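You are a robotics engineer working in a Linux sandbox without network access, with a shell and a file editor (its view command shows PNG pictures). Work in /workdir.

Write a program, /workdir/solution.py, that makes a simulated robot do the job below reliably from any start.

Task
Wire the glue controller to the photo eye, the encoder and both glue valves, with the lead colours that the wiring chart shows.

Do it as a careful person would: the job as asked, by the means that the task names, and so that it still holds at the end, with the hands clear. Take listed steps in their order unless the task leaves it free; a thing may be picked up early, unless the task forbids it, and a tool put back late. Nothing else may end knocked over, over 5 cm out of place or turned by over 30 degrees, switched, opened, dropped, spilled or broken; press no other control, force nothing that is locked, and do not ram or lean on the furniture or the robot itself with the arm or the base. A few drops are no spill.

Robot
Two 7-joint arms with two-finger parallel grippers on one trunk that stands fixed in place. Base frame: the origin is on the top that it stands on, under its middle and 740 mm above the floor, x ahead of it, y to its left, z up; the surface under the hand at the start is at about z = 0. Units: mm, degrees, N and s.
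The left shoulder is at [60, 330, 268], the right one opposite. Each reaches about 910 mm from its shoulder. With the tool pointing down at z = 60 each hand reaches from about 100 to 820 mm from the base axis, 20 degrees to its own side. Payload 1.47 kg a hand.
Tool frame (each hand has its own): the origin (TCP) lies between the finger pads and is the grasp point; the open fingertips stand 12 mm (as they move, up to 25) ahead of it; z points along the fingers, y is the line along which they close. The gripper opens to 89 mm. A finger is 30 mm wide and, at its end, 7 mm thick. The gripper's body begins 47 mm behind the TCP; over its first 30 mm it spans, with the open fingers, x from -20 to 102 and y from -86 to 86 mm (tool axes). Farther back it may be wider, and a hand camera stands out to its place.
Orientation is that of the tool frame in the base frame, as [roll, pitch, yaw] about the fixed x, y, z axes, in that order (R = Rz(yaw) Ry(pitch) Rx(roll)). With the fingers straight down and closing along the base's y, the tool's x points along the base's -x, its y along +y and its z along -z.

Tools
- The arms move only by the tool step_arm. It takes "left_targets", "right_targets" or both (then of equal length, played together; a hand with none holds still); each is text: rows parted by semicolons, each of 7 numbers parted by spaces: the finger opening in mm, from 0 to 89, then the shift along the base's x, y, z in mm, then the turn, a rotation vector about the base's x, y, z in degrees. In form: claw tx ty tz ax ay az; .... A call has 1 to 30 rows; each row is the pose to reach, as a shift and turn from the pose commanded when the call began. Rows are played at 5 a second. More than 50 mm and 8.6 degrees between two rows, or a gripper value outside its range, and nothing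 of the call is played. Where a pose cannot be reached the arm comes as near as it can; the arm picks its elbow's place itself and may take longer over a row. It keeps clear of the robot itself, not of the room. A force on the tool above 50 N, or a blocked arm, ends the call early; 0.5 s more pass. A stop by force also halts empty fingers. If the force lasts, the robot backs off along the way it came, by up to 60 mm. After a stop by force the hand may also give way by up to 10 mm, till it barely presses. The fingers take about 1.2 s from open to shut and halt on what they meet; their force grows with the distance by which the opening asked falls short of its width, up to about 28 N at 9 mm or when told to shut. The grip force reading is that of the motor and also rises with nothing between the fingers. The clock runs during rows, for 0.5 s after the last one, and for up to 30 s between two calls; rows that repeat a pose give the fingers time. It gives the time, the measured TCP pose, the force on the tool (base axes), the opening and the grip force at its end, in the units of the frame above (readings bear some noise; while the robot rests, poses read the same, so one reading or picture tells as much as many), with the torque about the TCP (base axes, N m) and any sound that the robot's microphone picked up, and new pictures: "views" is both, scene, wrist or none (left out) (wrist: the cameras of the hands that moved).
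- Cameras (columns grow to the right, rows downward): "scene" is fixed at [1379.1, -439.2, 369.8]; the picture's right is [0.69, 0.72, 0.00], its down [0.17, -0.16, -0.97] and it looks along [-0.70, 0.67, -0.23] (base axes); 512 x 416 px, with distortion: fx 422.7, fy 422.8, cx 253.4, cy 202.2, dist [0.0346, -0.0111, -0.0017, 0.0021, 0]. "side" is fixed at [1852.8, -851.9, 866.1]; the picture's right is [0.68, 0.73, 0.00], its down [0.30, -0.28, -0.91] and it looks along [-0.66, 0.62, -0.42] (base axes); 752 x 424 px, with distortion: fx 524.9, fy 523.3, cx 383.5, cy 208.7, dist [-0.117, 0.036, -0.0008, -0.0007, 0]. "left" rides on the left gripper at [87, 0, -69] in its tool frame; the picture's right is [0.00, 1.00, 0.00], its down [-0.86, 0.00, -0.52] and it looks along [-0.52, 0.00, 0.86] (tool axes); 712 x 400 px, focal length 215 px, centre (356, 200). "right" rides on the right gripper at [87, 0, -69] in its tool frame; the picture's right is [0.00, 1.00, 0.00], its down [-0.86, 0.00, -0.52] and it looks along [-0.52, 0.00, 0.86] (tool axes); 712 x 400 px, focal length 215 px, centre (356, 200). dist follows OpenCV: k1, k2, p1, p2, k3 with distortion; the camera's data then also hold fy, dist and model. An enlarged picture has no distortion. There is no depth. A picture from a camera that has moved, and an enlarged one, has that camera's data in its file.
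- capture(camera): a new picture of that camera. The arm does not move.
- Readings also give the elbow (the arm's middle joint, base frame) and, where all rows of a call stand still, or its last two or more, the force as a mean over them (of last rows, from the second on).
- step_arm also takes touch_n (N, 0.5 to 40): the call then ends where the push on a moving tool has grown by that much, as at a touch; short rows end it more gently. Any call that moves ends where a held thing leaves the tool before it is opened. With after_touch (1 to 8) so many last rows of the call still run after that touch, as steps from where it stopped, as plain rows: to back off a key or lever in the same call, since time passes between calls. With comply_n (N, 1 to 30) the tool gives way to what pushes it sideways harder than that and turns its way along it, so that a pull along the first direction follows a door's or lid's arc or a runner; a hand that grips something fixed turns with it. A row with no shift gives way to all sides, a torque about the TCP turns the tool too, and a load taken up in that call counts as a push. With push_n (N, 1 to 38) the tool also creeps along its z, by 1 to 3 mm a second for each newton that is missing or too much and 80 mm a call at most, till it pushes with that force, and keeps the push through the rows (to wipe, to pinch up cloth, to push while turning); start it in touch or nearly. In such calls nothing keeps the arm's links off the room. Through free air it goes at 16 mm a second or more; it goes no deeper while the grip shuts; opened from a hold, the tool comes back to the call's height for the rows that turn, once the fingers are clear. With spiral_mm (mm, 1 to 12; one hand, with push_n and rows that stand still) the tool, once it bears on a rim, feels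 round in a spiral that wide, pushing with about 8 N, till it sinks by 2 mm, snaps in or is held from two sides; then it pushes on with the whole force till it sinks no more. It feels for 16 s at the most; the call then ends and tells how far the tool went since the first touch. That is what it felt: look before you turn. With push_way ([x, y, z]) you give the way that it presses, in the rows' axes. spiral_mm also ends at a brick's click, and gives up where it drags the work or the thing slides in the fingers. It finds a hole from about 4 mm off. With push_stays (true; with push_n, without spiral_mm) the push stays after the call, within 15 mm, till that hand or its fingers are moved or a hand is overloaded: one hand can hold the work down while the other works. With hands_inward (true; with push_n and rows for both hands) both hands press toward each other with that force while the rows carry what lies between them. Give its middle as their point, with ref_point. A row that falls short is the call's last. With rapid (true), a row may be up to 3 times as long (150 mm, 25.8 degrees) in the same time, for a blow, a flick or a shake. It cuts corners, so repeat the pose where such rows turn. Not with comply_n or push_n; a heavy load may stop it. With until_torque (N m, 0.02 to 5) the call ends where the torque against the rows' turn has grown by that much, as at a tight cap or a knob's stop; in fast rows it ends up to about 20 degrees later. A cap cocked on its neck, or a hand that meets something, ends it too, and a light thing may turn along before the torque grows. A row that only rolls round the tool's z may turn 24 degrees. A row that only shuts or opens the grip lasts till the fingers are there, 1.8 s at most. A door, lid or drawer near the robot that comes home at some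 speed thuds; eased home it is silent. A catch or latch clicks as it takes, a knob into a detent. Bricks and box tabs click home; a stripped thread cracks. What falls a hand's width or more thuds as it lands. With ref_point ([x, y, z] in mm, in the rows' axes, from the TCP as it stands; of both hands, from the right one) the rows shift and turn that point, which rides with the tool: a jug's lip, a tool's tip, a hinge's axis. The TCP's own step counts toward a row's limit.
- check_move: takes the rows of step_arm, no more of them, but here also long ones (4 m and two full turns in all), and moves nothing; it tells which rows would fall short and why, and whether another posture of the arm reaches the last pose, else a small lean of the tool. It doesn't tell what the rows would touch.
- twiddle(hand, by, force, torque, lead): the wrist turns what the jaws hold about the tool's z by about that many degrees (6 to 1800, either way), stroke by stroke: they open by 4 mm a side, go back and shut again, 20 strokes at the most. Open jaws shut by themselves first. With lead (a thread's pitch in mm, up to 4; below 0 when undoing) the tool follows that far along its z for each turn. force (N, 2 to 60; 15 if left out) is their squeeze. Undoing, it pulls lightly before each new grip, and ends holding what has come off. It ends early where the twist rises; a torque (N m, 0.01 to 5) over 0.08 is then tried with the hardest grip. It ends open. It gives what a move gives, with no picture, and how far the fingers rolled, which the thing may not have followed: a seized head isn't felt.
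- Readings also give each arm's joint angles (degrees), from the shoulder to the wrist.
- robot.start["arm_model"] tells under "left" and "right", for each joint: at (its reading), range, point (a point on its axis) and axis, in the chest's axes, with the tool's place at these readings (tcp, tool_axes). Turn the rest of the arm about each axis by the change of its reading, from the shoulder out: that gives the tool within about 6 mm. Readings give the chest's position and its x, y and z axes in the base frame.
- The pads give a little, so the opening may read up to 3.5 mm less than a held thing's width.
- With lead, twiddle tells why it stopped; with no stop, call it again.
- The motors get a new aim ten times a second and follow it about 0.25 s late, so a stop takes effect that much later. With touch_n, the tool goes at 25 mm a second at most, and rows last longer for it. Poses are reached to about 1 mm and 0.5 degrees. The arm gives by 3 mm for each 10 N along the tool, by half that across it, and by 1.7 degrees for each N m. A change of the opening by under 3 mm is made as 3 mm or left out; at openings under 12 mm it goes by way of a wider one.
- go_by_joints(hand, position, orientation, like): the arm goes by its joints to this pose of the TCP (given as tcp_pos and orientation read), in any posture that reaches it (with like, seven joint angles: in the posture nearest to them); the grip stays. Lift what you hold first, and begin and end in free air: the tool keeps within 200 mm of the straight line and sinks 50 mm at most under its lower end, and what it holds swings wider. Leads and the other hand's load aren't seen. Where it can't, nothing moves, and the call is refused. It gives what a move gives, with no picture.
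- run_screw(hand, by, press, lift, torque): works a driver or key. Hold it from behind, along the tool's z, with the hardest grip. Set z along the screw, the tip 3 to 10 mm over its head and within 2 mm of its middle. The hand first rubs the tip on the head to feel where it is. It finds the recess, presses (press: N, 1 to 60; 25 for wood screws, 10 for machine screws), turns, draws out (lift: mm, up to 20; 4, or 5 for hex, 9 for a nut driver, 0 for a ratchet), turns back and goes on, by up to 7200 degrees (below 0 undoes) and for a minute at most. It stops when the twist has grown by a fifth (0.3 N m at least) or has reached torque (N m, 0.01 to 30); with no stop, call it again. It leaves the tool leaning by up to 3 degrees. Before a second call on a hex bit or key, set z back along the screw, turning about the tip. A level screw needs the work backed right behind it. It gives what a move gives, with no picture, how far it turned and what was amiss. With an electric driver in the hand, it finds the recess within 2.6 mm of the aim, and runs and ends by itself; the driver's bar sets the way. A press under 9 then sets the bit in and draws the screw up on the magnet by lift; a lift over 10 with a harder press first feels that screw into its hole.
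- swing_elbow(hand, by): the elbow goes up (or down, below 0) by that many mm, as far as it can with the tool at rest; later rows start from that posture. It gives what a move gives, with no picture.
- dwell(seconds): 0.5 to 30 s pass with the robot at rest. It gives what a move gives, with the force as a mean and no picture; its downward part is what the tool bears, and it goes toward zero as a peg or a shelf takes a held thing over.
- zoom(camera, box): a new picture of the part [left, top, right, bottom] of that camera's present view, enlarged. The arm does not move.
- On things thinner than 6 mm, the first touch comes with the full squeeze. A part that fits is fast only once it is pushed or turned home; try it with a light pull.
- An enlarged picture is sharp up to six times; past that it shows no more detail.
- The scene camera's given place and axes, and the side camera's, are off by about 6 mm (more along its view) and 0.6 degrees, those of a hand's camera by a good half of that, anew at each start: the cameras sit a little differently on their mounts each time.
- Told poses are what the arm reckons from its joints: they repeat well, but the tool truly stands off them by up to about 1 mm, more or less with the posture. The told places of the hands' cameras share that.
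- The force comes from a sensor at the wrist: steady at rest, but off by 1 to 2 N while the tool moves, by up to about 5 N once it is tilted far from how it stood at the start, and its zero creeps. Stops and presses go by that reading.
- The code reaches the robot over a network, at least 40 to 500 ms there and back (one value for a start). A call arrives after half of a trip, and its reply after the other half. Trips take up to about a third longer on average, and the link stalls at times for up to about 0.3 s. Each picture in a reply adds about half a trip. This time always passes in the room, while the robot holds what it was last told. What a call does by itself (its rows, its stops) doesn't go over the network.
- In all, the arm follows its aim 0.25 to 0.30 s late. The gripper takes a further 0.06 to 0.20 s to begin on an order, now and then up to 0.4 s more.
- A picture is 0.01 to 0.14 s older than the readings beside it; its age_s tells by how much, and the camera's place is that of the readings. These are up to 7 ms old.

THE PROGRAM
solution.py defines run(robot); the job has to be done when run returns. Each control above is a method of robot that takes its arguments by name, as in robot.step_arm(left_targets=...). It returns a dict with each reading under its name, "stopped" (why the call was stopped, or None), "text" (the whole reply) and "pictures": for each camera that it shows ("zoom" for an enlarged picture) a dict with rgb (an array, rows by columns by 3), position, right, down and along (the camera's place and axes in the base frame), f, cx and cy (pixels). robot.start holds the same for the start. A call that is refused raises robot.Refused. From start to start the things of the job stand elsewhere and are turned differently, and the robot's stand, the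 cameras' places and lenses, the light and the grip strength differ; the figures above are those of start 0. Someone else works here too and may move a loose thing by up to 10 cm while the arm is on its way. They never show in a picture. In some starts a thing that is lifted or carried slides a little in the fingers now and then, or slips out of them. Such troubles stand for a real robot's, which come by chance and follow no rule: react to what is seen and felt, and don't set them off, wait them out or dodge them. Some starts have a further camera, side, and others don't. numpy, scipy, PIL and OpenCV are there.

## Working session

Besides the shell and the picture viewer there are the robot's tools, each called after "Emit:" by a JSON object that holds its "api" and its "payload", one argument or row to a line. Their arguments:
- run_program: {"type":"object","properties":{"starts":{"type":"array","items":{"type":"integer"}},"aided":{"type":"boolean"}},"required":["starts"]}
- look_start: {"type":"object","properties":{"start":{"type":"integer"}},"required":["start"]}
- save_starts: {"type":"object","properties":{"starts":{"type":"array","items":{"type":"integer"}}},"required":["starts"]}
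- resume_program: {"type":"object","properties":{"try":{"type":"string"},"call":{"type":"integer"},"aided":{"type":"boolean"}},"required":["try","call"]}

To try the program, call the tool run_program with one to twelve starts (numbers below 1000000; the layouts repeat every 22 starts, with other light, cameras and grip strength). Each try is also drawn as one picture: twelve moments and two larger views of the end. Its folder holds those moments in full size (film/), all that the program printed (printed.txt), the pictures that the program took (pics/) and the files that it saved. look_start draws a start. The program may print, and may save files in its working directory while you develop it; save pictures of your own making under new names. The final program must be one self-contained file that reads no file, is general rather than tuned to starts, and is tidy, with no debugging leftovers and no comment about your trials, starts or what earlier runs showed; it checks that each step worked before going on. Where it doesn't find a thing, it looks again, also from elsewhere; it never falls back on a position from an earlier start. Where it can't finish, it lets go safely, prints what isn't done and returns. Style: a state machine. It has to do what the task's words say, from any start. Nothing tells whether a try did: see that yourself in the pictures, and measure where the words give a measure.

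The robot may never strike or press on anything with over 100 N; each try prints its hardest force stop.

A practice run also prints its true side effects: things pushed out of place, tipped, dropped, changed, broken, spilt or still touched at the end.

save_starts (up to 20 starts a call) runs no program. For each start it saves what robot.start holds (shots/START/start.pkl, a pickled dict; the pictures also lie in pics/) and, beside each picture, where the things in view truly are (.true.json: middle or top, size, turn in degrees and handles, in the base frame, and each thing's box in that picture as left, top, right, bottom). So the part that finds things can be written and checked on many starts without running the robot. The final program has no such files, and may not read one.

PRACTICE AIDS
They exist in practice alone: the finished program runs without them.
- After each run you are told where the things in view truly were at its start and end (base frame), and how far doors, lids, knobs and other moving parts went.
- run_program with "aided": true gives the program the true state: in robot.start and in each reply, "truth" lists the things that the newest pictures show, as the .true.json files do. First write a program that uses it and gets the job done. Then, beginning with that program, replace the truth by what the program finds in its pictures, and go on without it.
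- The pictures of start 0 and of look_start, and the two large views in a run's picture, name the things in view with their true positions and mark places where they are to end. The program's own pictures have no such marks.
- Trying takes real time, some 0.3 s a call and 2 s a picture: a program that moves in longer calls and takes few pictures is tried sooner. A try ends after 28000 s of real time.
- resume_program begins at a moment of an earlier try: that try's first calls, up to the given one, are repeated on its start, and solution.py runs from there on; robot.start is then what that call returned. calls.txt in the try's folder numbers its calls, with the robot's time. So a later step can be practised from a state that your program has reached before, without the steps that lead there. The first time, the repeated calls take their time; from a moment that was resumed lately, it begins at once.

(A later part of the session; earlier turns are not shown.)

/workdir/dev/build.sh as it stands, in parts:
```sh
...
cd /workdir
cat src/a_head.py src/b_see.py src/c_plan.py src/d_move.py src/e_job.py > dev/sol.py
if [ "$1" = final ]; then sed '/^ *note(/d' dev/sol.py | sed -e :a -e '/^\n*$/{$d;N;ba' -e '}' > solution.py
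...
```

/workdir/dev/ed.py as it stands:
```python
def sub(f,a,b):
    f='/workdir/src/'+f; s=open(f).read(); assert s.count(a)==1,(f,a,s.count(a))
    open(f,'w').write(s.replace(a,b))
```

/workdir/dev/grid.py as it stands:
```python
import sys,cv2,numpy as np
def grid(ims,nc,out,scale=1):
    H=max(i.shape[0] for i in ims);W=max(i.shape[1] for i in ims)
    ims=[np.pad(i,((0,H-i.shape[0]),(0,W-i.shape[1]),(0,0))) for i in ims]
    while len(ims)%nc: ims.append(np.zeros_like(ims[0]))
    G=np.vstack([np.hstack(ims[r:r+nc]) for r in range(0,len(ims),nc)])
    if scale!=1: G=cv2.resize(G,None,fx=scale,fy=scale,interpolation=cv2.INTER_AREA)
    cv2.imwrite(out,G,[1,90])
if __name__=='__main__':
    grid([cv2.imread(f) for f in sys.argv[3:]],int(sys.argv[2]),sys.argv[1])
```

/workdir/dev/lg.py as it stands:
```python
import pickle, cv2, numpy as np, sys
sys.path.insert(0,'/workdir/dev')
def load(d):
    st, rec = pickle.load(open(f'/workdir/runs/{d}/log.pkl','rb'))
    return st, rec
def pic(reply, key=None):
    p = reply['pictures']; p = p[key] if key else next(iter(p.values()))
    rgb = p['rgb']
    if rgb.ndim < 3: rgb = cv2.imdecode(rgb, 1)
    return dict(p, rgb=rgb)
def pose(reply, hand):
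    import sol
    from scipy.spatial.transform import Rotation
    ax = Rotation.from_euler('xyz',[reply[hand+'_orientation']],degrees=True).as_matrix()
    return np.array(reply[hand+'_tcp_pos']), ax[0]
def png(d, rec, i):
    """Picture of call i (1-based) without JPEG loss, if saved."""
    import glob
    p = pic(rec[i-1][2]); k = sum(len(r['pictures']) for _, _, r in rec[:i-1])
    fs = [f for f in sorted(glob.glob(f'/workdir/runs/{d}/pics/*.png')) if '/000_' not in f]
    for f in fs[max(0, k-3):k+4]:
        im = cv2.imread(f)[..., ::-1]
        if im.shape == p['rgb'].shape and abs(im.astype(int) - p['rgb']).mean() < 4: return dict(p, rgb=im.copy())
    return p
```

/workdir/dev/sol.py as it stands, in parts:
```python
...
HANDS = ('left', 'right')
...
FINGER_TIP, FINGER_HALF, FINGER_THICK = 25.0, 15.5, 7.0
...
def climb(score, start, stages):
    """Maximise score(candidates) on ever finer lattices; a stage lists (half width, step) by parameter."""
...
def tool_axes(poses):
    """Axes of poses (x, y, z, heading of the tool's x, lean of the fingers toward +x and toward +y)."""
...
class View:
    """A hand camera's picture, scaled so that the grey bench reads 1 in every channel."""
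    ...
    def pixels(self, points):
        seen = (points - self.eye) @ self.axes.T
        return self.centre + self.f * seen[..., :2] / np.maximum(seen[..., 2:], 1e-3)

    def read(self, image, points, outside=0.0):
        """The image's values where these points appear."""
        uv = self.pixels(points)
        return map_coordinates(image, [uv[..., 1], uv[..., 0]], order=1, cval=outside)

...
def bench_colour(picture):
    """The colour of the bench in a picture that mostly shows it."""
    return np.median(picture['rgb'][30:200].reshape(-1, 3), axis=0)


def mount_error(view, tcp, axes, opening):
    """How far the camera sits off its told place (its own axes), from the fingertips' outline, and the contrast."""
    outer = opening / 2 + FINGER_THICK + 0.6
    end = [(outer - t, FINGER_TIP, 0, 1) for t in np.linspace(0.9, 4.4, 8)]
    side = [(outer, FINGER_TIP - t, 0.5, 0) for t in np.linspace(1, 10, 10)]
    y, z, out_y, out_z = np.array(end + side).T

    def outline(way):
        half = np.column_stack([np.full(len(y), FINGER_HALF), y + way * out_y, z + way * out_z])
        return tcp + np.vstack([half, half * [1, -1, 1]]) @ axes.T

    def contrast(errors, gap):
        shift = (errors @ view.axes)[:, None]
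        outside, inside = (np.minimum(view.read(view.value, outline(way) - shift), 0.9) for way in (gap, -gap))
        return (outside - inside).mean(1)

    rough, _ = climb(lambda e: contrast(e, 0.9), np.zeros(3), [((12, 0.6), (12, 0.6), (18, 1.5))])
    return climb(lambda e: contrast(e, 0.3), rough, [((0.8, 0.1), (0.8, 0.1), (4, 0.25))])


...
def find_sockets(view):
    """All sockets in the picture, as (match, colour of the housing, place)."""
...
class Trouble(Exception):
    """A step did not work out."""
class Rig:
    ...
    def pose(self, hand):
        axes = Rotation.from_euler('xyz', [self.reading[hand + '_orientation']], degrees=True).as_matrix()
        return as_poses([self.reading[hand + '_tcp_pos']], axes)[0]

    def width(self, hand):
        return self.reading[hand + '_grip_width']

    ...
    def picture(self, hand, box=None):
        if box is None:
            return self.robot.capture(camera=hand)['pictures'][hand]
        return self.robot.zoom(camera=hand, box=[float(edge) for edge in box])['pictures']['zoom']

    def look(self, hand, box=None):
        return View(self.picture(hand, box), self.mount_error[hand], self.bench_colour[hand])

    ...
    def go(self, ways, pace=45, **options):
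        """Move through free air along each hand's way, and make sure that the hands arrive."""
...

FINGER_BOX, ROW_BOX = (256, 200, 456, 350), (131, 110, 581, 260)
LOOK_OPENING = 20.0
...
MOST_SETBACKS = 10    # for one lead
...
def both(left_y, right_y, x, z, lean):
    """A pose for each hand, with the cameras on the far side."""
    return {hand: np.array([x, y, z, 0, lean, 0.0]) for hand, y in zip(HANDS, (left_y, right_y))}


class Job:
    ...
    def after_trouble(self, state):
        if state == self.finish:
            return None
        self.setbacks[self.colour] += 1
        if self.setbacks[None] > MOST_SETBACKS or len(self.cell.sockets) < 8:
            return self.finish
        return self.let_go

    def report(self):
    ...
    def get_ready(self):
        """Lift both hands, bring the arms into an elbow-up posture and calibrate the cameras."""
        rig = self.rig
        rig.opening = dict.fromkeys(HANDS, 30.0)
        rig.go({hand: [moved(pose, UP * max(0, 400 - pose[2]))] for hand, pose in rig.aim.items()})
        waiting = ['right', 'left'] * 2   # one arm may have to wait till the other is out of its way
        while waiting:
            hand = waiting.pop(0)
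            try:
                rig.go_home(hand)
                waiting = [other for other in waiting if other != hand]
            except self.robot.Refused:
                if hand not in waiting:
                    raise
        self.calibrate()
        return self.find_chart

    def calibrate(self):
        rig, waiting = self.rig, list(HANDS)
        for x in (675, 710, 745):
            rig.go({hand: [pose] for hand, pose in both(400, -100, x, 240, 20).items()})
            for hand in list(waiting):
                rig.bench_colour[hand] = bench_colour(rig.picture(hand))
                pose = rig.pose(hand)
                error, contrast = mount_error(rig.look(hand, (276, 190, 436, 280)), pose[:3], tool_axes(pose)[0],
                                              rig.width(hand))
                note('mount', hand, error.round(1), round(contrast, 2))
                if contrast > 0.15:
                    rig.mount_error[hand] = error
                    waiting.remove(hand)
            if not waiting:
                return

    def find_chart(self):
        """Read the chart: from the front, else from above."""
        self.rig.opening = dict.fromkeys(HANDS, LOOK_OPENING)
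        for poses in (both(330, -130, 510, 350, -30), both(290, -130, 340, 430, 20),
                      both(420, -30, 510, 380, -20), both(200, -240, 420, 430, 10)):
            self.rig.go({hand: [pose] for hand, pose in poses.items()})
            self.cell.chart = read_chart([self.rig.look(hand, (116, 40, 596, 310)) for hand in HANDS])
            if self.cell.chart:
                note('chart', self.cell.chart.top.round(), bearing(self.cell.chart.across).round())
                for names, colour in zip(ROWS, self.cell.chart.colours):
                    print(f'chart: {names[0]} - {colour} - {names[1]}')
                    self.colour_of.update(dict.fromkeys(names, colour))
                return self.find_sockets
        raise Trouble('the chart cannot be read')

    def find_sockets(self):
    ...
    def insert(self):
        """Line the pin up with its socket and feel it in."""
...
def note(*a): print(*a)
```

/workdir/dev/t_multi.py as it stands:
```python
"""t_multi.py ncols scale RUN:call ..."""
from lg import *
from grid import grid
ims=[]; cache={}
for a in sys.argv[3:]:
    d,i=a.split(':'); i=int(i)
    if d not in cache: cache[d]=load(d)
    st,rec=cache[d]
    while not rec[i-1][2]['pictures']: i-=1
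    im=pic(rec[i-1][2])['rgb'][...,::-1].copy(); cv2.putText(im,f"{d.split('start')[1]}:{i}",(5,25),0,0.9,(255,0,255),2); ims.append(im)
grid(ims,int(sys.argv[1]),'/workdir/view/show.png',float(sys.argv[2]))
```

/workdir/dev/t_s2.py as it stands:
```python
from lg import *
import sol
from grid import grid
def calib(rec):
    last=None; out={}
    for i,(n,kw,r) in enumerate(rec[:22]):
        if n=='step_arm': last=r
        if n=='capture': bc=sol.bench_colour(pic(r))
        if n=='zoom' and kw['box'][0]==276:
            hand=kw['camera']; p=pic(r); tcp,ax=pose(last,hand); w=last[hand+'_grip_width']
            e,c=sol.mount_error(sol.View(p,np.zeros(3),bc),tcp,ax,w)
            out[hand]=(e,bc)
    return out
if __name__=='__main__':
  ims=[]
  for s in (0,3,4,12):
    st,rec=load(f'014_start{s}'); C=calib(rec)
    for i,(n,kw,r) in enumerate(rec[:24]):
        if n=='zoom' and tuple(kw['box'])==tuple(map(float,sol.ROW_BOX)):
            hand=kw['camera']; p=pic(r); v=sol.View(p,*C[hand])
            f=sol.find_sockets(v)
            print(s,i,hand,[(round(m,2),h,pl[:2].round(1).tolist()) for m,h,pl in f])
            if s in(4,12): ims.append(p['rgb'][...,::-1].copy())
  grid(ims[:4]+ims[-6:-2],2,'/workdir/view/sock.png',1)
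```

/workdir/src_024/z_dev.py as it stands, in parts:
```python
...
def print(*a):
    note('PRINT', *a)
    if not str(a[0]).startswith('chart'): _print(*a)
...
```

Emit:
{"api": "run_program", "payload": {
  "starts": [48,56,57,59,60,62,63,64,65,66,67,68]
}}

```text
start 48: the program ran to its end; ended at 429 s after 240 calls; force stops 0; side effects: none; picture: runs/029_start48/film.png
truly, at the start (base frame, mm): yellow lead middle [633.0, -45.0, 3.0]; yellow plug middle [638.0, 145.0, 7.0], turned -157.0 degrees; yellow plug middle [687.0, 116.0, 7.0], turned -32.0 degrees; green lead middle [649.0, 472.0, 3.0]; green plug middle [639.0, 292.0, 7.0], turned -175.0 degrees; green plug middle [698.0, 286.0, 7.0], turned -169.0 degrees; red lead middle [712.0, 502.0, 3.0]; red plug middle [768.0, 330.0, 7.0], turned -164.0 degrees; red plug middle [822.0, 347.0, 7.0], turned -149.0 degrees; blue lead middle [794.0, -110.0, 3.0]; blue plug middle [791.0, 76.0, 7.0], turned -10.0 degrees; blue plug middle [847.0, 68.0, 7.0], turned -60.0 degrees; wiring chart middle [295.0, 126.0, 76.0], turned 89.0 degrees
truly, at the end (base frame, mm): yellow lead middle [690.0, -46.0, 14.0]; yellow plug middle [569.0, 123.0, 45.0], turned -88.0 degrees; yellow plug middle [569.0, -195.0, 45.0], turned 90.0 degrees; green lead middle [673.0, 408.0, 16.0]; green plug middle [569.0, 231.0, 45.0], turned 91.0 degrees; green plug middle [569.0, 495.0, 45.0], turned 175.0 degrees; red lead middle [710.0, 273.0, 16.0]; red plug middle [569.0, 365.0, 45.0], turned -91.0 degrees; red plug middle [569.0, 69.0, 45.0], turned -110.0 degrees; blue lead middle [648.0, -6.0, 23.0]; blue plug middle [569.0, 177.0, 45.0], turned 89.0 degrees; blue plug middle [569.0,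 -65.0, 45.0], turned 89.0 degrees
All four leads are plugged in.

start 56: the program ran to its end; ended at 416 s after 241 calls; force stops 0; side effects: none; picture: runs/029_start56/film.png
truly, at the start (base frame, mm): yellow lead middle [721.0, -109.0, 3.0]; yellow plug middle [674.0, 63.0, 7.0], turned 6.0 degrees; yellow plug middle [716.0, 77.0, 7.0], turned -10.0 degrees; green lead middle [613.0, 481.0, 4.0]; green plug middle [604.0, 293.0, 7.0], turned 13.0 degrees; green plug middle [657.0, 312.0, 7.0], turned -158.0 degrees; red lead middle [701.0, 497.0, 3.0]; red plug middle [741.0, 315.0, 7.0], turned -156.0 degrees; red plug middle [793.0, 335.0, 7.0], turned -154.0 degrees; blue lead middle [774.0, -133.0, 3.0]; blue plug middle [772.0, 53.0, 7.0], turned 174.0 degrees; blue plug middle [830.0, 45.0, 7.0], turned -14.0 degrees; wiring chart middle [297.0, 81.0, 133.0], turned 93.0 degrees
truly, at the end (base frame, mm): yellow lead middle [731.0, -21.0, 17.0]; yellow plug middle [569.0, -195.0, 45.0], turned 87.0 degrees; yellow plug middle [569.0, 123.0, 45.0], turned -87.0 degrees; green lead middle [702.0, 373.0, 19.0]; green plug middle [569.0, 231.0, 45.0], turned -92.0 degrees; green plug middle [569.0, 495.0, 45.0], turned -91.0 degrees; red lead middle [734.0, 222.0, 15.0]; red plug middle [569.0, 365.0, 45.0], turned 91.0 degrees; red plug middle [569.0, 69.0, 45.0], turned 92.0 degrees; blue lead middle [735.0, 21.0, 16.0]; blue plug middle [569.0, -65.0, 45.0], turned 89.0 degrees; blue plug middle [569.0, 177.0, 45.0], turned -88.0 degrees
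Setback: a move was stopped: stopped in row 3 (left hand): the force on the tool changed by as much as was asked; the commanded pose now lies on the row's line, as far along as the tool got
All four leads are plugged in.

start 57: the program ran to its end; ended at 415 s after 228 calls; force stops 0; side effects: none; picture: runs/029_start57/film.png
truly, at the start (base frame, mm): yellow lead middle [654.0, -85.0, 3.0]; yellow plug middle [672.0, 104.0, 7.0], turned -164.0 degrees; yellow plug middle [720.0, 73.0, 7.0], turned -34.0 degrees; green lead middle [632.0, 438.0, 3.0]; green plug middle [640.0, 252.0, 7.0], turned -32.0 degrees; green plug middle [695.0, 263.0, 7.0], turned -164.0 degrees; red lead middle [746.0, 393.0, 3.0]; red plug middle [754.0, 207.0, 7.0], turned -166.0 degrees; red plug middle [809.0, 218.0, 7.0], turned -164.0 degrees; blue lead middle [831.0, -90.0, 3.0]; blue plug middle [791.0, 91.0, 7.0], turned 2.0 degrees; blue plug middle [846.0, 95.0, 7.0], turned -48.0 degrees; wiring chart middle [328.0, 28.0, 133.0], turned 100.0 degrees
truly, at the end (base frame, mm): yellow lead middle [677.0, -55.0, 30.0]; yellow plug middle [569.0, -195.0, 45.0], turned -88.0 degrees; yellow plug middle [569.0, 123.0, 45.0], turned -89.0 degrees; green lead middle [641.0, 426.0, 16.0]; green plug middle [569.0, 231.0, 45.0], turned -99.0 degrees; green plug middle [569.0, 495.0, 45.0], turned 90.0 degrees; red lead middle [735.0, 219.0, 16.0]; red plug middle [569.0, 365.0, 45.0], turned 92.0 degrees; red plug middle [569.0, 69.0, 45.0], turned -97.0 degrees; blue lead middle [742.0, 53.0, 18.0]; blue plug middle [569.0, -65.0, 45.0], turned 90.0 degrees; blue plug middle [569.0, 177.0, 45.0], turned 93.0 degrees
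All four leads are plugged in.

start 59: the program ran to its end; ended at 36 s after 27 calls; force stops 0; side effects: none; picture: runs/029_start59/film.png
truly, at the start (base frame, mm): yellow lead middle [674.0, -74.0, 3.0]; yellow plug middle [605.0, 99.0, 7.0], turned -135.0 degrees; yellow plug middle [660.0, 112.0, 7.0], turned 11.0 degrees; green lead middle [673.0, 483.0, 3.0]; green plug middle [575.0, 316.0, 7.0], turned -32.0 degrees; green plug middle [630.0, 311.0, 7.0], turned -16.0 degrees; red lead middle [689.0, 322.0, 3.0]; red plug middle [719.0, 139.0, 7.0], turned -159.0 degrees; red plug middle [773.0, 156.0, 7.0], turned -153.0 degrees; blue lead middle [831.0, -168.0, 3.0]; blue plug middle [762.0, 5.0, 7.0], turned 11.0 degrees; blue plug middle [816.0, 17.0, 7.0], turned -64.0 degrees; wiring chart middle [274.0, -26.0, 133.0], turned 89.0 degrees
truly, at the end (base frame, mm): yellow lead middle [674.0, -74.0, 3.0]; yellow plug middle [605.0, 99.0, 7.0], turned -135.0 degrees; yellow plug middle [660.0, 112.0, 7.0], turned 11.0 degrees; green lead middle [673.0, 483.0, 3.0]; green plug middle [575.0, 316.0, 7.0], turned -32.0 degrees; green plug middle [630.0, 311.0, 7.0], turned -16.0 degrees; red lead middle [689.0, 322.0, 3.0]; red plug middle [719.0, 139.0, 7.0], turned -159.0 degrees; red plug middle [773.0, 156.0, 7.0], turned -153.0 degrees; blue lead middle [831.0, -168.0, 3.0]; blue plug middle [762.0, 5.0, 7.0], turned 11.0 degrees; blue plug middle [816.0, 17.0, 7.0], turned -64.0 degrees
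Setback: not all sockets can be seen
Not done: GLUE 1 to VALVE A, TRIGGER to PHOTO EYE, GLUE 2 to VALVE B, SPEED to ENCODER

start 60: the program ran to its end; ended at 523 s after 256 calls; force stops 0; side effects: none; picture: runs/029_start60/film.png
truly, at the start (base frame, mm): yellow lead middle [597.0, -56.0, 28.0]; yellow plug middle [614.0, 116.0, 7.0], turned -36.0 degrees; yellow plug middle [668.0, 99.0, 7.0], turned -19.0 degrees; green lead middle [647.0, 498.0, 3.0]; green plug middle [649.0, 312.0, 7.0], turned -34.0 degrees; green plug middle [704.0, 321.0, 7.0], turned -165.0 degrees; red lead middle [750.0, 454.0, 3.0]; red plug middle [771.0, 270.0, 7.0], turned -162.0 degrees; red plug middle [825.0, 284.0, 7.0], turned -160.0 degrees; blue lead middle [740.0, -67.0, 3.0]; blue plug middle [775.0, 115.0, 7.0], turned -22.0 degrees; blue plug middle [828.0, 97.0, 7.0], turned -71.0 degrees; wiring chart middle [305.0, 78.0, 133.0], turned 95.0 degrees
truly, at the end (base frame, mm): yellow lead middle [648.0, -94.0, 19.0]; yellow plug middle [569.0, 123.0, 45.0], turned -90.0 degrees; yellow plug middle [569.0, -195.0, 45.0], turned 90.0 degrees; green lead middle [636.0, 423.0, 16.0]; green plug middle [569.0, 231.0, 45.0], turned -96.0 degrees; green plug middle [569.0, 495.0, 45.0], turned 90.0 degrees; red lead middle [734.0, 221.0, 15.0]; red plug middle [569.0, 365.0, 45.0], turned 91.0 degrees; red plug middle [569.0, 69.0, 45.0], turned 92.0 degrees; blue lead middle [640.0, -6.0, 22.0]; blue plug middle [569.0, 177.0, 45.0], turned 89.0 degrees; blue plug middle [569.0, -65.0, 45.0], turned 90.0 degrees
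All four leads are plugged in.

start 62: the program ran to its end; ended at 451 s after 246 calls; force stops 0; side effects: none; picture: runs/029_start62/film.png
truly, at the start (base frame, mm): yellow lead middle [676.0, -139.0, 3.0]; yellow plug middle [637.0, 43.0, 7.0], turned -150.0 degrees; yellow plug middle [694.0, 47.0, 7.0], turned 1.0 degrees; green lead middle [609.0, 334.0, 2.0]; green plug middle [613.0, 146.0, 7.0], turned 19.0 degrees; green plug middle [663.0, 171.0, 7.0], turned -150.0 degrees; red lead middle [669.0, 462.0, 3.0]; red plug middle [750.0, 294.0, 7.0], turned -143.0 degrees; red plug middle [796.0, 326.0, 7.0], turned -141.0 degrees; blue lead middle [765.0, -58.0, 3.0]; blue plug middle [778.0, 128.0, 7.0], turned -16.0 degrees; blue plug middle [832.0, 114.0, 7.0], turned -140.0 degrees; wiring chart middle [295.0, 129.0, 133.0], turned 93.0 degrees
truly, at the end (base frame, mm): yellow lead middle [613.0, -98.0, 16.0]; yellow plug middle [569.0, 123.0, 45.0], turned 91.0 degrees; yellow plug middle [569.0, -195.0, 45.0], turned 90.0 degrees; green lead middle [633.0, 403.0, 17.0]; green plug middle [569.0, 495.0, 45.0], turned -97.0 degrees; green plug middle [569.0, 231.0, 45.0], turned -93.0 degrees; red lead middle [634.0, 278.0, 25.0]; red plug middle [569.0, 69.0, 45.0], turned -102.0 degrees; red plug middle [569.0, 365.0, 45.0], turned 90.0 degrees; blue lead middle [658.0, -7.0, 20.0]; blue plug middle [569.0, 177.0, 45.0], turned 89.0 degrees; blue plug middle [569.0, -65.0, 45.0], turned 89.0 degrees
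All four leads are plugged in.

start 63: the program ran to its end; ended at 475 s after 251 calls; force stops 0; side effects: none; picture: runs/029_start63/film.png
truly, at the start (base frame, mm): yellow lead middle [671.0, -214.0, 3.0]; yellow plug middle [639.0, -30.0, 7.0], turned -147.0 degrees; yellow plug middle [695.0, -29.0, 7.0], turned 23.0 degrees; green lead middle [647.0, 348.0, 3.0]; green plug middle [599.0, 164.0, 7.0], turned -48.0 degrees; green plug middle [655.0, 173.0, 7.0], turned -168.0 degrees; red lead middle [828.0, 447.0, 3.0]; red plug middle [738.0, 284.0, 7.0], turned 163.0 degrees; red plug middle [791.0, 265.0, 7.0], turned 161.0 degrees; blue lead middle [728.0, -80.0, 3.0]; blue plug middle [754.0, 105.0, 7.0], turned 163.0 degrees; blue plug middle [808.0, 88.0, 7.0], turned 166.0 degrees; wiring chart middle [312.0, 87.0, 133.0], turned 98.0 degrees
truly, at the end (base frame, mm): yellow lead middle [731.0, -35.0, 16.0]; yellow plug middle [569.0, -195.0, 45.0], turned 51.0 degrees; yellow plug middle [569.0, 123.0, 45.0], turned 89.0 degrees; green lead middle [715.0, 364.0, 15.0]; green plug middle [569.0, 231.0, 45.0], turned 93.0 degrees; green plug middle [569.0, 495.0, 45.0], turned -91.0 degrees; red lead middle [734.0, 220.0, 16.0]; red plug middle [569.0, 365.0, 45.0], turned -92.0 degrees; red plug middle [569.0, 69.0, 45.0], turned 92.0 degrees; blue lead middle [714.0, 40.0, 19.0]; blue plug middle [569.0, 177.0, 45.0], turned 89.0 degrees; blue plug middle [569.0, -65.0, 45.0], turned 85.0 degrees
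All four leads are plugged in.

start 64: the program ran to its end; ended at 516 s after 239 calls; force stops 0; side effects: none; picture: runs/029_start64/film.png
truly, at the start (base frame, mm): yellow lead middle [577.0, -192.0, 30.0]; yellow plug middle [614.0, -18.0, 7.0], turned -43.0 degrees; yellow plug middle [660.0, -50.0, 7.0], turned -37.0 degrees; green lead middle [699.0, 301.0, 3.0]; green plug middle [673.0, 116.0, 7.0], turned -43.0 degrees; green plug middle [729.0, 117.0, 7.0], turned -174.0 degrees; red lead middle [743.0, 526.0, 3.0]; red plug middle [764.0, 342.0, 7.0], turned -162.0 degrees; red plug middle [818.0, 356.0, 7.0], turned -160.0 degrees; blue lead middle [747.0, -191.0, 3.0]; blue plug middle [783.0, -9.0, 7.0], turned -22.0 degrees; blue plug middle [835.0, -28.0, 7.0], turned -72.0 degrees; wiring chart middle [302.0, -20.0, 133.0], turned 84.0 degrees
truly, at the end (base frame, mm): yellow lead middle [668.0, -108.0, 19.0]; yellow plug middle [569.0, -195.0, 45.0], turned -90.0 degrees; yellow plug middle [569.0, 123.0, 45.0], turned -89.0 degrees; green lead middle [709.0, 364.0, 16.0]; green plug middle [569.0, 231.0, 45.0], turned 108.0 degrees; green plug middle [569.0, 495.0, 45.0], turned 91.0 degrees; red lead middle [735.0, 220.0, 16.0]; red plug middle [569.0, 365.0, 45.0], turned 93.0 degrees; red plug middle [569.0, 69.0, 45.0], turned 92.0 degrees; blue lead middle [741.0, 51.0, 16.0]; blue plug middle [569.0, -65.0, 45.0], turned 85.0 degrees; blue plug middle [570.0, 177.0, 45.0], turned -91.0 degrees
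Setback: the fingers came down on something
All four leads are plugged in.

start 65: the program ran to its end; ended at 487 s after 263 calls; force stops 0; side effects: none; picture: runs/029_start65/film.png
truly, at the start (base frame, mm): yellow lead middle [623.0, -128.0, 3.0]; yellow plug middle [602.0, 57.0, 7.0], turned -150.0 degrees; yellow plug middle [658.0, 55.0, 7.0], turned -4.0 degrees; green lead middle [647.0, 483.0, 3.0]; green plug middle [629.0, 294.0, 7.0], turned -56.0 degrees; green plug middle [681.0, 315.0, 7.0], turned -154.0 degrees; red lead middle [777.0, 360.0, 3.0]; red plug middle [717.0, 184.0, 7.0], turned 172.0 degrees; red plug middle [772.0, 174.0, 7.0], turned 175.0 degrees; blue lead middle [709.0, -196.0, 3.0]; blue plug middle [757.0, -16.0, 7.0], turned -26.0 degrees; blue plug middle [808.0, -39.0, 7.0], turned -77.0 degrees; wiring chart middle [300.0, 30.0, 133.0], turned 97.0 degrees
truly, at the end (base frame, mm): yellow lead middle [722.0, -18.0, 21.0]; yellow plug middle [569.0, 123.0, 45.0], turned 90.0 degrees; yellow plug middle [569.0, -195.0, 45.0], turned -89.0 degrees; green lead middle [673.0, 399.0, 25.0]; green plug middle [569.0, 231.0, 45.0], turned 96.0 degrees; green plug middle [569.0, 495.0, 45.0], turned 91.0 degrees; red lead middle [735.0, 220.0, 16.0]; red plug middle [569.0, 365.0, 45.0], turned 96.0 degrees; red plug middle [569.0, 69.0, 45.0], turned -92.0 degrees; blue lead middle [735.0, 24.0, 16.0]; blue plug middle [569.0, -65.0, 45.0], turned 85.0 degrees; blue plug middle [569.0, 177.0, 45.0], turned -90.0 degrees
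Setback: a move was stopped: stopped in row 8 (left hand): the force on the tool changed by as much as was asked; the commanded pose now lies on the row's line, as far along as the tool got
All four leads are plugged in.

start 66: the program ran to its end; ended at 455 s after 218 calls; force stops 0; side effects: none; picture: runs/029_start66/film.png
truly, at the start (base frame, mm): yellow lead middle [675.0, -183.0, 3.0]; yellow plug middle [637.0, 0.0, 7.0], turned -145.0 degrees; yellow plug middle [694.0, 3.0, 7.0], turned 1.0 degrees; green lead middle [677.0, 362.0, 3.0]; green plug middle [672.0, 175.0, 7.0], turned -36.0 degrees; green plug middle [728.0, 182.0, 7.0], turned -168.0 degrees; red lead middle [777.0, 458.0, 3.0]; red plug middle [750.0, 273.0, 7.0], turned -177.0 degrees; red plug middle [806.0, 274.0, 7.0], turned -175.0 degrees; blue lead middle [802.0, -94.0, 3.0]; blue plug middle [757.0, 86.0, 7.0], turned 3.0 degrees; blue plug middle [813.0, 92.0, 7.0], turned -47.0 degrees; wiring chart middle [322.0, 21.0, 133.0], turned 101.0 degrees
truly, at the end (base frame, mm): yellow lead middle [727.0, -44.0, 16.0]; yellow plug middle [569.0, -195.0, 45.0], turned 88.0 degrees; yellow plug middle [569.0, 123.0, 45.0], turned -90.0 degrees; green lead middle [672.0, 406.0, 17.0]; green plug middle [569.0, 231.0, 45.0], turned -119.0 degrees; green plug middle [569.0, 495.0, 45.0], turned 92.0 degrees; red lead middle [734.0, 221.0, 15.0]; red plug middle [569.0, 365.0, 45.0], turned 93.0 degrees; red plug middle [569.0, 69.0, 45.0], turned 93.0 degrees; blue lead middle [701.0, 21.0, 17.0]; blue plug middle [569.0, 177.0, 45.0], turned 89.0 degrees; blue plug middle [569.0, -65.0, 45.0], turned 89.0 degrees
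All four leads are plugged in.

start 67: the program ran to its end; ended at 493 s after 274 calls; force stops 0; side effects: none; picture: runs/029_start67/film.png
truly, at the start (base frame, mm): yellow lead middle [738.0, -140.0, 3.0]; yellow plug middle [667.0, 32.0, 7.0], turned -134.0 degrees; yellow plug middle [722.0, 45.0, 7.0], turned 12.0 degrees; green lead middle [749.0, 439.0, 3.0]; green plug middle [630.0, 295.0, 7.0], turned -34.0 degrees; green plug middle [678.0, 266.0, 7.0], turned 158.0 degrees; red lead middle [609.0, 295.0, 31.0]; red plug middle [648.0, 118.0, 7.0], turned -149.0 degrees; red plug middle [696.0, 146.0, 7.0], turned -149.0 degrees; blue lead middle [824.0, -15.0, 3.0]; blue plug middle [751.0, 156.0, 7.0], turned 12.0 degrees; blue plug middle [805.0, 170.0, 7.0], turned -37.0 degrees; wiring chart middle [288.0, 101.0, 133.0], turned 90.0 degrees
truly, at the end (base frame, mm): yellow lead middle [728.0, -20.0, 19.0]; yellow plug middle [569.0, -195.0, 45.0], turned 88.0 degrees; yellow plug middle [569.0, 123.0, 45.0], turned -89.0 degrees; green lead middle [635.0, 427.0, 16.0]; green plug middle [569.0, 231.0, 45.0], turned -94.0 degrees; green plug middle [569.0, 495.0, 45.0], turned 93.0 degrees; red lead middle [668.0, 258.0, 21.0]; red plug middle [569.0, 69.0, 45.0], turned -90.0 degrees; red plug middle [569.0, 365.0, 45.0], turned -90.0 degrees; blue lead middle [705.0, 18.0, 19.0]; blue plug middle [569.0, 177.0, 45.0], turned 88.0 degrees; blue plug middle [569.0, -65.0, 45.0], turned 88.0 degrees
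Setback: the fingers do not hold the lead as they should (0.0 mm)
All four leads are plugged in.

start 68: the program ran to its end; ended at 448 s after 243 calls; force stops 0; side effects: none; picture: runs/029_start68/film.png
truly, at the start (base frame, mm): yellow lead middle [603.0, -55.0, 3.0]; yellow plug middle [617.0, 132.0, 7.0], turned -158.0 degrees; yellow plug middle [661.0, 98.0, 7.0], turned -40.0 degrees; green lead middle [731.0, 458.0, 3.0]; green plug middle [629.0, 302.0, 7.0], turned 152.0 degrees; green plug middle [680.0, 281.0, 7.0], turned 165.0 degrees; red lead middle [806.0, 476.0, 3.0]; red plug middle [763.0, 299.0, 7.0], turned 167.0 degrees; red plug middle [813.0, 287.0, 7.0], turned -179.0 degrees; blue lead middle [799.0, -89.0, 3.0]; blue plug middle [741.0, 88.0, 7.0], turned 8.0 degrees; blue plug middle [795.0, 97.0, 7.0], turned -42.0 degrees; wiring chart middle [318.0, 52.0, 133.0], turned 102.0 degrees
truly, at the end (base frame, mm): yellow lead middle [731.0, -49.0, 14.0]; yellow plug middle [569.0, -195.0, 45.0], turned 90.0 degrees; yellow plug middle [569.0, 123.0, 45.0], turned 89.0 degrees; green lead middle [739.0, 358.0, 16.0]; green plug middle [569.0, 495.0, 45.0], turned 91.0 degrees; green plug middle [569.0, 231.0, 45.0], turned 92.0 degrees; red lead middle [734.0, 223.0, 15.0]; red plug middle [569.0, 365.0, 45.0], turned -99.0 degrees; red plug middle [569.0, 69.0, 45.0], turned 90.0 degrees; blue lead middle [741.0, 49.0, 17.0]; blue plug middle [569.0, -65.0, 45.0], turned 89.0 degrees; blue plug middle [569.0, 177.0, 45.0], turned 85.0 degrees
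All four leads are plugged in.
```

```bash
cd /workdir/dev; cat ../runs/029_start59/notes.txt | cut -c1-200; python3 t_multi.py 2 0.9 029_start59:13 029_start59:14 029_start59:16 029_start59:17 029_start59:22 029_start59:23; python3 - <<'EOF'
from lg import *
import sol
from t_s2 import calib
d='029_start59'; st,rec=load(d); C=calib(rec)
for i,(n,kw,r) in enumerate(rec):
    if n=='zoom' and kw['box'][0]==131:
        v=sol.View(png(d,rec,i+1),*C[kw['camera']])
        print(i+1,kw['camera'],[(round(s,2),h,p[:2].round().tolist()) for s,h,p in sol.find_sockets(v)])
print(C)
EOF
```

```text
[6] mount left [ 3.3 -7.5  7. ] 0.28
[8] mount right [ 2.   0.6 -3.5] 0.35
[11] chart [226. -22. 265.] 85.0
[11] PRINT chart: GLUE 1 - red - VALVE A
[11] PRINT chart: TRIGGER - yellow - PHOTO EYE
[11] PRINT chart: GLUE 2 - blue - VALVE B
[11] PRINT chart: SPEED - green - ENCODER
[26] PRINT Setback: not all sockets can be seen
[27] PRINT Not done: GLUE 1 to VALVE A, TRIGGER to PHOTO EYE, GLUE 2 to VALVE B, SPEED to ENCODER
[27] real 45
13 left [(0.81, 'grey', [581.0, 193.0]), (0.83, 'grey', [581.0, 242.0]), (0.81, 'red', [582.0, 364.0]), (0.64, 'black', [582.0, 482.0])]
14 right [(0.9, 'yellow', [566.0, -194.0]), (0.9, 'blue', [567.0, -64.0]), (0.89, 'grey', [568.0, 70.0]), (0.88, 'grey', [568.0, 124.0])]
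16 left [(0.81, 'grey', [580.0, 138.0]), (0.83, 'grey', [580.0, 187.0]), (0.84, 'grey', [580.0, 236.0]), (0.8, 'red', [580.0, 358.0]), (0.62, 'black', [581.0, 476.0])]
17 right [(0.92, 'yellow', [567.0, -194.0]), (0.9, 'blue', [568.0, -64.0]), (0.88, 'grey', [568.0, 70.0])]
19 left [(0.8, 'grey', [580.0, 248.0]), (0.79, 'red', [580.0, 370.0]), (0.66, 'black', [580.0, 488.0])]
20 right [(0.88, 'yellow', [566.0, -194.0]), (0.89, 'blue', [567.0, -64.0]), (0.9, 'grey', [568.0, 70.0]), (0.9, 'grey', [568.0, 124.0]), (0.87, 'grey', [568.0, 177.0])]
22 left [(0.79, 'grey', [577.0, 193.0]), (0.82, 'grey', [577.0, 242.0]), (0.79, 'red', [577.0, 364.0])]
23 right [(0.89, 'yellow', [566.0, -194.0]), (0.9, 'blue', [567.0, -65.0]), (0.87, 'grey', [568.0, 69.0]), (0.86, 'grey', [568.0, 123.0])]
25 left [(0.82, 'grey', [581.0, 82.0]), (0.84, 'grey', [581.0, 132.0]), (0.84, 'grey', [581.0, 180.0]), (0.85, 'grey', [581.0, 229.0]), (0.8, 'red', [581.0, 351.0])]
26 right [(0.92, 'yellow', [567.0, -194.0]), (0.88, 'blue', [568.0, -64.0])]
{'left': (array([ 3.3, -7.5,  7. ]), array([104., 107., 104.])), 'right': (array([ 2. ,  0.6, -3.5]), array([138., 128., 117.]))}
```

View /workdir/view/show.png

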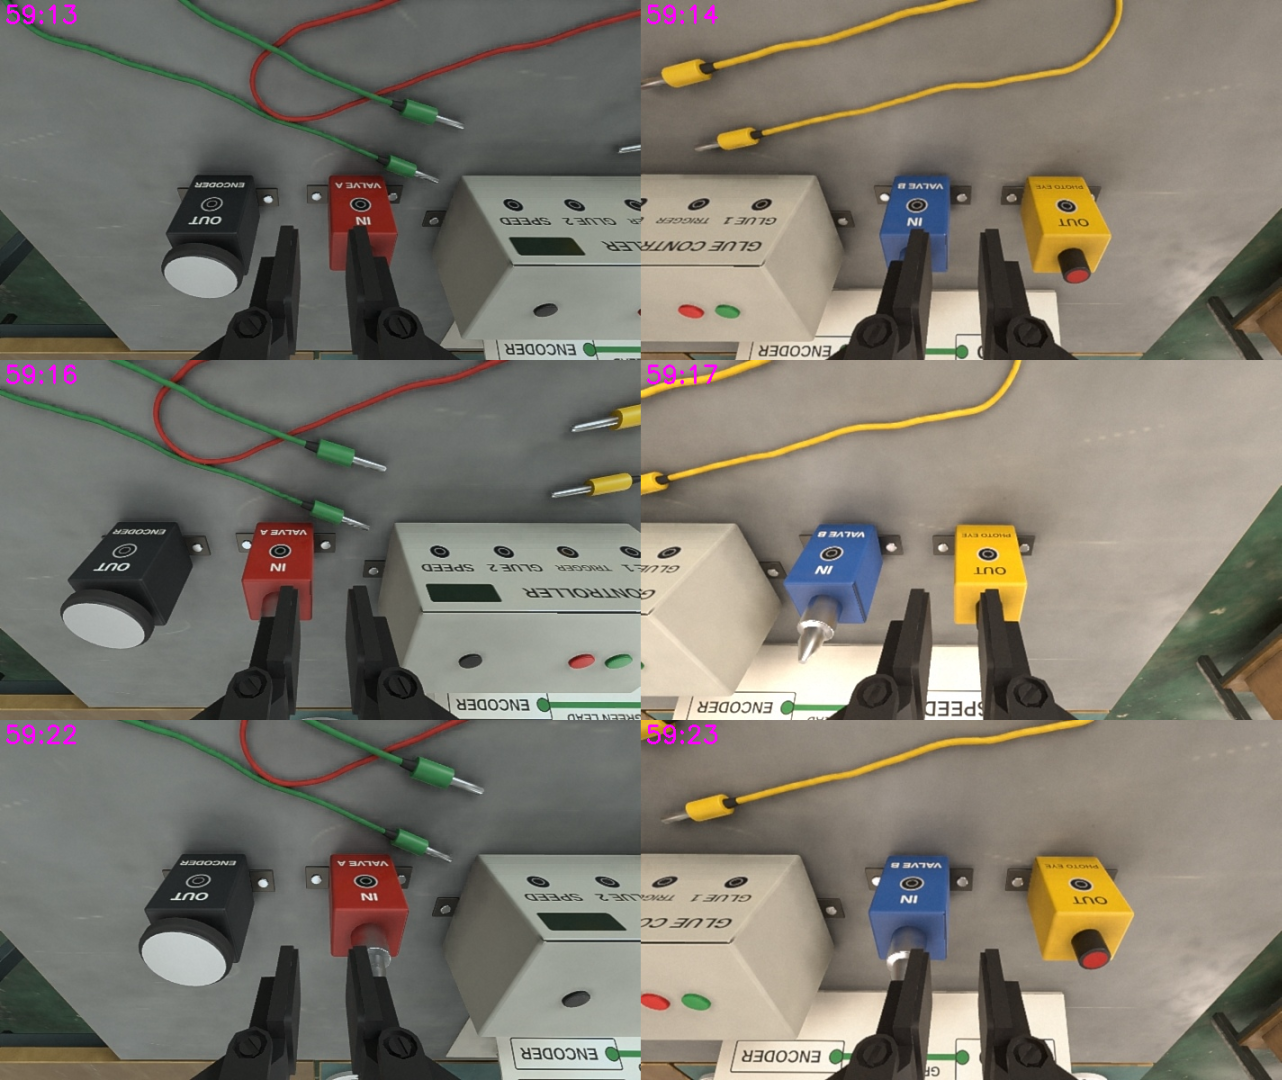

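```bash
cd /workdir/dev; cat > t_m.py <<'EOF'
from lg import *
import sol
from sol import *
from grid import grid
ims=[]
for a in sys.argv[1:]:
    d,i=a.split(':'); i=int(i); st,rec=load(d); hand=rec[i-1][1]['camera']
    last=[r for n,kw,r in rec[:i] if n=='step_arm'][-1]; bc=bench_colour(pic(rec[i-2][2]))
    p=png(d,rec,i); tcp,ax=pose(last,hand); w=last[hand+'_grip_width']
    v=View(p,np.zeros(3),bc); e,c=mount_error(v,tcp,ax,w); print(a,w,e,c)
    im=p['rgb'][...,::-1].copy(); im=np.clip(im*1.6,0,255).astype(np.uint8)
    outer=w/2+FINGER_THICK+0.6
    for err,col in ((e,(255,0,255)),(np.zeros(3),(0,255,0))):
      v=View(p,err,bc)
      for s in (1,-1):
        q=v.pixels(tcp+np.array([[FINGER_HALF,s*(outer-5),FINGER_TIP],[FINGER_HALF,s*outer,FINGER_TIP],[FINGER_HALF,s*outer,FINGER_TIP-10]])@ax.T)
        cv2.polylines(im,[q.round().astype(np.int32)],False,col,1)
    ims.append(im)
grid(ims,2,'/workdir/view/show.png',0.9)
EOF
python3 t_m.py 029_start59:6 029_start59:8 029_start60:6 029_start62:6; grep -h mount ../runs/0[12]*_start*/notes.txt | awk '{print}' | sed 's/.*mount//' | tr -d '[]' | awk '{print $2,$3,$4,$5}' | sort -u | python3 -c "
import sys,numpy as np
A=np.array([[float(x) for x in l.split()] for l in sys.stdin]); print(len(A),A.mean(0),A.std(0),A.min(0),A.max(0)); print(A[np.argsort(A[:,3])[:12]])"
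```

```text
029_start59:6 29.6 [ 3.3 -7.5  7. ] 0.27778494358062744
029_start59:8 29.6 [ 2.   0.6 -3.5] 0.3513745367527008
029_start60:6 29.6 [-6.4 -2.2 -3. ] 0.43293657898902893
029_start62:6 30.1 [-3.3  3.6 -3.5] 0.2870081961154938
120 [-0.2875     -1.32666667 -0.6925      0.41983333] [2.35900977 2.21377255 4.35545946 0.06115531] [ -6.4   -7.5  -11.     0.28] [ 5.    4.6  11.    0.55]
[[-0.7   1.5   5.    0.28]
 [ 3.3  -7.5   7.    0.28]
 [-3.3   3.6  -3.5   0.29]
 [-1.6   2.5  11.    0.3 ]
 [-2.4  -1.6   9.    0.3 ]
 [-2.4  -1.5   0.    0.3 ]
 [ 0.1  -2.6  -6.2   0.3 ]
 [-1.1  -3.6   5.2   0.3 ]
 [ 0.3   0.9  -1.8   0.3 ]
 [ 4.1  -0.4   8.5   0.3 ]
 [-0.8   4.6   1.    0.33]
 [ 2.    0.6  -3.5   0.35]]
```

View /workdir/view/show.png

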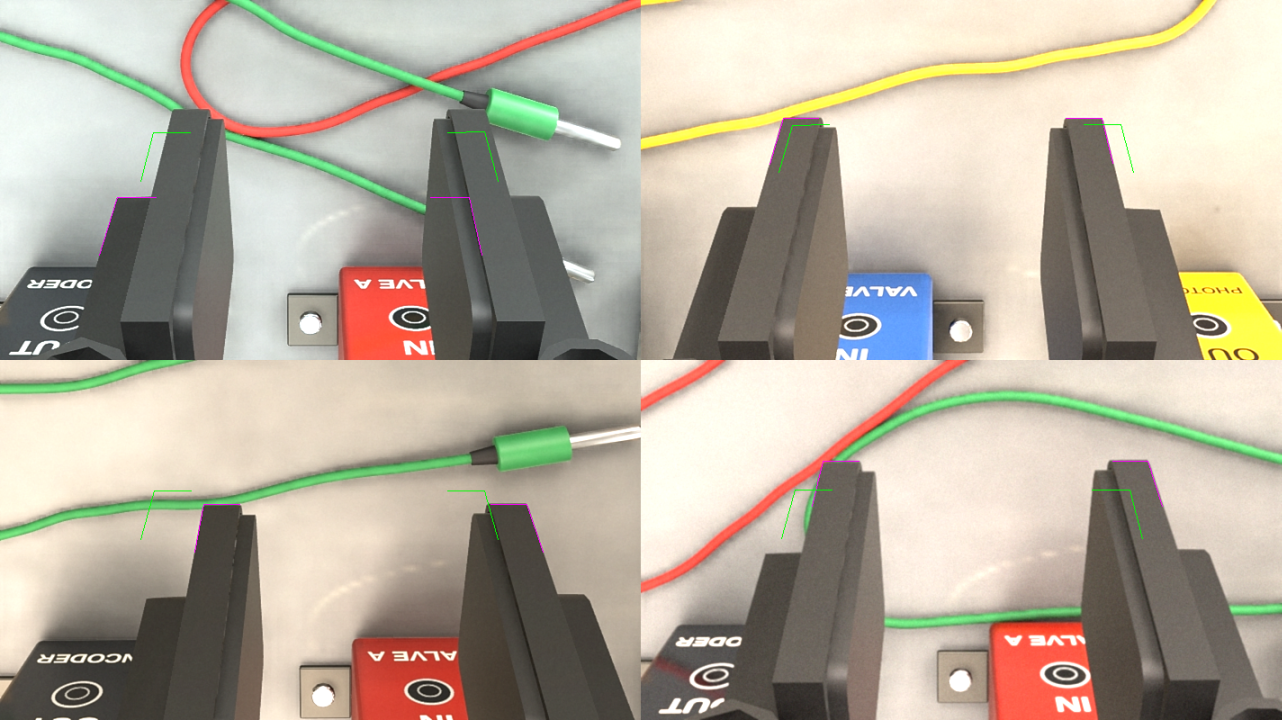

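```bash
cd /workdir; cat > /tmp/p4.py <<'EOF'
import sys; sys.path.insert(0,'dev')
from ed import sub
sub('b_see.py', '''def mount_error(view, tcp, axes, opening):
    """How far the camera sits off its told place (its own axes), from the fingertips' outline, and the contrast."""
    outer = opening / 2 + FINGER_THICK + 0.6
''', '''def mount_error(views, tcp, axes, opening):
    """How far the camera sits off its told place (its own axes), from the fingertips' outline, and the contrast.

    The views differ only in what lies behind the fingers; the pose is that of the last one.
    """
    view, brightest = views[-1], np.minimum(np.max([v.value for v in views], axis=0), 0.9)
    outer = opening / 2 + FINGER_THICK + 0.6
''')
sub('b_see.py', '''        outside, inside = (np.minimum(view.read(view.value, outline(way) - shift), 0.9) for way in (gap, -gap))
        return (outside - inside).mean(1)

    rough, _ = climb(lambda e: contrast(e, 0.9), np.zeros(3), [((12, 0.6), (12, 0.6), (18, 1.5))])
    return climb(lambda e: contrast(e, 0.3), rough, [((0.8, 0.1), (0.8, 0.1), (4, 0.25))])
''', '''        outside, inside = (view.read(brightest, outline(way) - shift) for way in (gap, -gap))
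        return (outside - inside).reshape(len(errors), 2, -1).mean(2)   # for each finger

    rough, _ = climb(lambda e: contrast(e, 0.9).min(1), np.zeros(3), [((12, 0.6), (12, 0.6), (21, 1.5))])
    return climb(lambda e: contrast(e, 0.3).mean(1), rough, [((0.8, 0.1), (0.8, 0.1), (4, 0.25))])
''')
f='src/e_job.py'; s=open(f).read()
a=s.index('    def calibrate(self):'); b=s.index('    def find_chart(self):')
s=s[:a]+'''    def calibrate(self):
        """Find how each hand's camera sits, from its fingertips seen against different parts of the bench."""
        rig, views, aside = self.rig, {hand: [] for hand in HANDS}, 40 * (self.setbacks[None] % 3)
        rig.opening, rig.mount_error = dict.fromkeys(HANDS, 30.0), dict.fromkeys(HANDS, np.zeros(3))
        for x, y in ((675, 0), (705, -25), (690, 30)):
            rig.go({hand: [pose] for hand, pose in both(400 + y - aside, -100 + y - aside, x, 240, 20).items()})
            for hand in HANDS:
                if not views[hand]:
                    rig.bench_colour[hand] = bench_colour(rig.picture(hand))
                views[hand].append(rig.look(hand, TIP_BOX))
        for hand in HANDS:
            pose = rig.pose(hand)
            rig.mount_error[hand], contrast = mount_error(views[hand], pose[:3], tool_axes(pose)[0], rig.width(hand))
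            note('mount', hand, rig.mount_error[hand].round(1), round(contrast, 2))
            if contrast < 0.12:
                raise Trouble(f'the {hand} fingertips cannot be made out')
        return self.find_chart

'''+s[b:]
open(f,'w').write(s)
sub('e_job.py', '''        """Lift both hands, bring the arms into an elbow-up posture and calibrate the cameras."""
        rig = self.rig
        rig.opening = dict.fromkeys(HANDS, 30.0)
''', '''        """Lift both hands and bring the arms into an elbow-up posture."""
        rig = self.rig
        rig.opening = dict.fromkeys(HANDS, 30.0)
''')
sub('e_job.py', '''        self.calibrate()
        return self.find_chart
''', '''        return self.calibrate
''')
sub('e_job.py', "FINGER_BOX, ROW_BOX = (256, 200, 456, 350), (131, 110, 581, 260)", "# Parts of a hand camera's picture.\nTIP_BOX, FINGER_BOX = (276, 190, 436, 280), (256, 200, 456, 350)\nROW_BOX, CHART_BOX = (131, 110, 581, 260), (116, 40, 596, 310)")
sub('e_job.py', "self.rig.look(hand, (116, 40, 596, 310))", "self.rig.look(hand, CHART_BOX)")
sub('e_job.py', '''        if self.setbacks[None] > MOST_SETBACKS or len(self.cell.sockets) < 8:
            return self.finish
        return self.let_go
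''', '''        if self.setbacks[None] > MOST_SETBACKS:
            return self.finish
        if not self.cell.sockets:
            return state if state == self.get_ready else self.calibrate
        return self.let_go
''')
EOF
python3 /tmp/p4.py; sh dev/build.sh; cd dev; cat > t_m2.py <<'EOF'
from lg import *
import sol,glob,os,re
from sol import *
for d in sorted(glob.glob('/workdir/runs/02[349]_start*'))+sorted(glob.glob('/workdir/runs/01[58]_start*')):
    T=open(d+'/notes.txt').read(); d=os.path.basename(d); st,rec=load(d)
    for i,hand,old in re.findall(r'\[(\d+)\] mount (\w+) \[(.*?)\]',T):
        i=int(i); old=np.array(old.split(),float)
        last=[r for n,kw,r in rec[:i] if n=='step_arm'][-1]; bc=bench_colour(pic(rec[i-2][2]))
        tcp,ax=pose(last,hand); w=last[hand+'_grip_width']
        e,c=mount_error([View(pic(rec[i-1][2]),np.zeros(3),bc)],tcp,ax,w)
        if abs(e-old).max()>0.8 or c<0.3: print(d,hand,old,e.round(1),round(c,2))
EOF
python3 t_m2.py
```

```text
029_start59 left [ 3.3 -7.5  7. ] [  1.3  -0.1 -20.8] 0.18
029_start62 left [-3.3  3.6 -3.5] [-3.3  3.6 -3.5] 0.27
```

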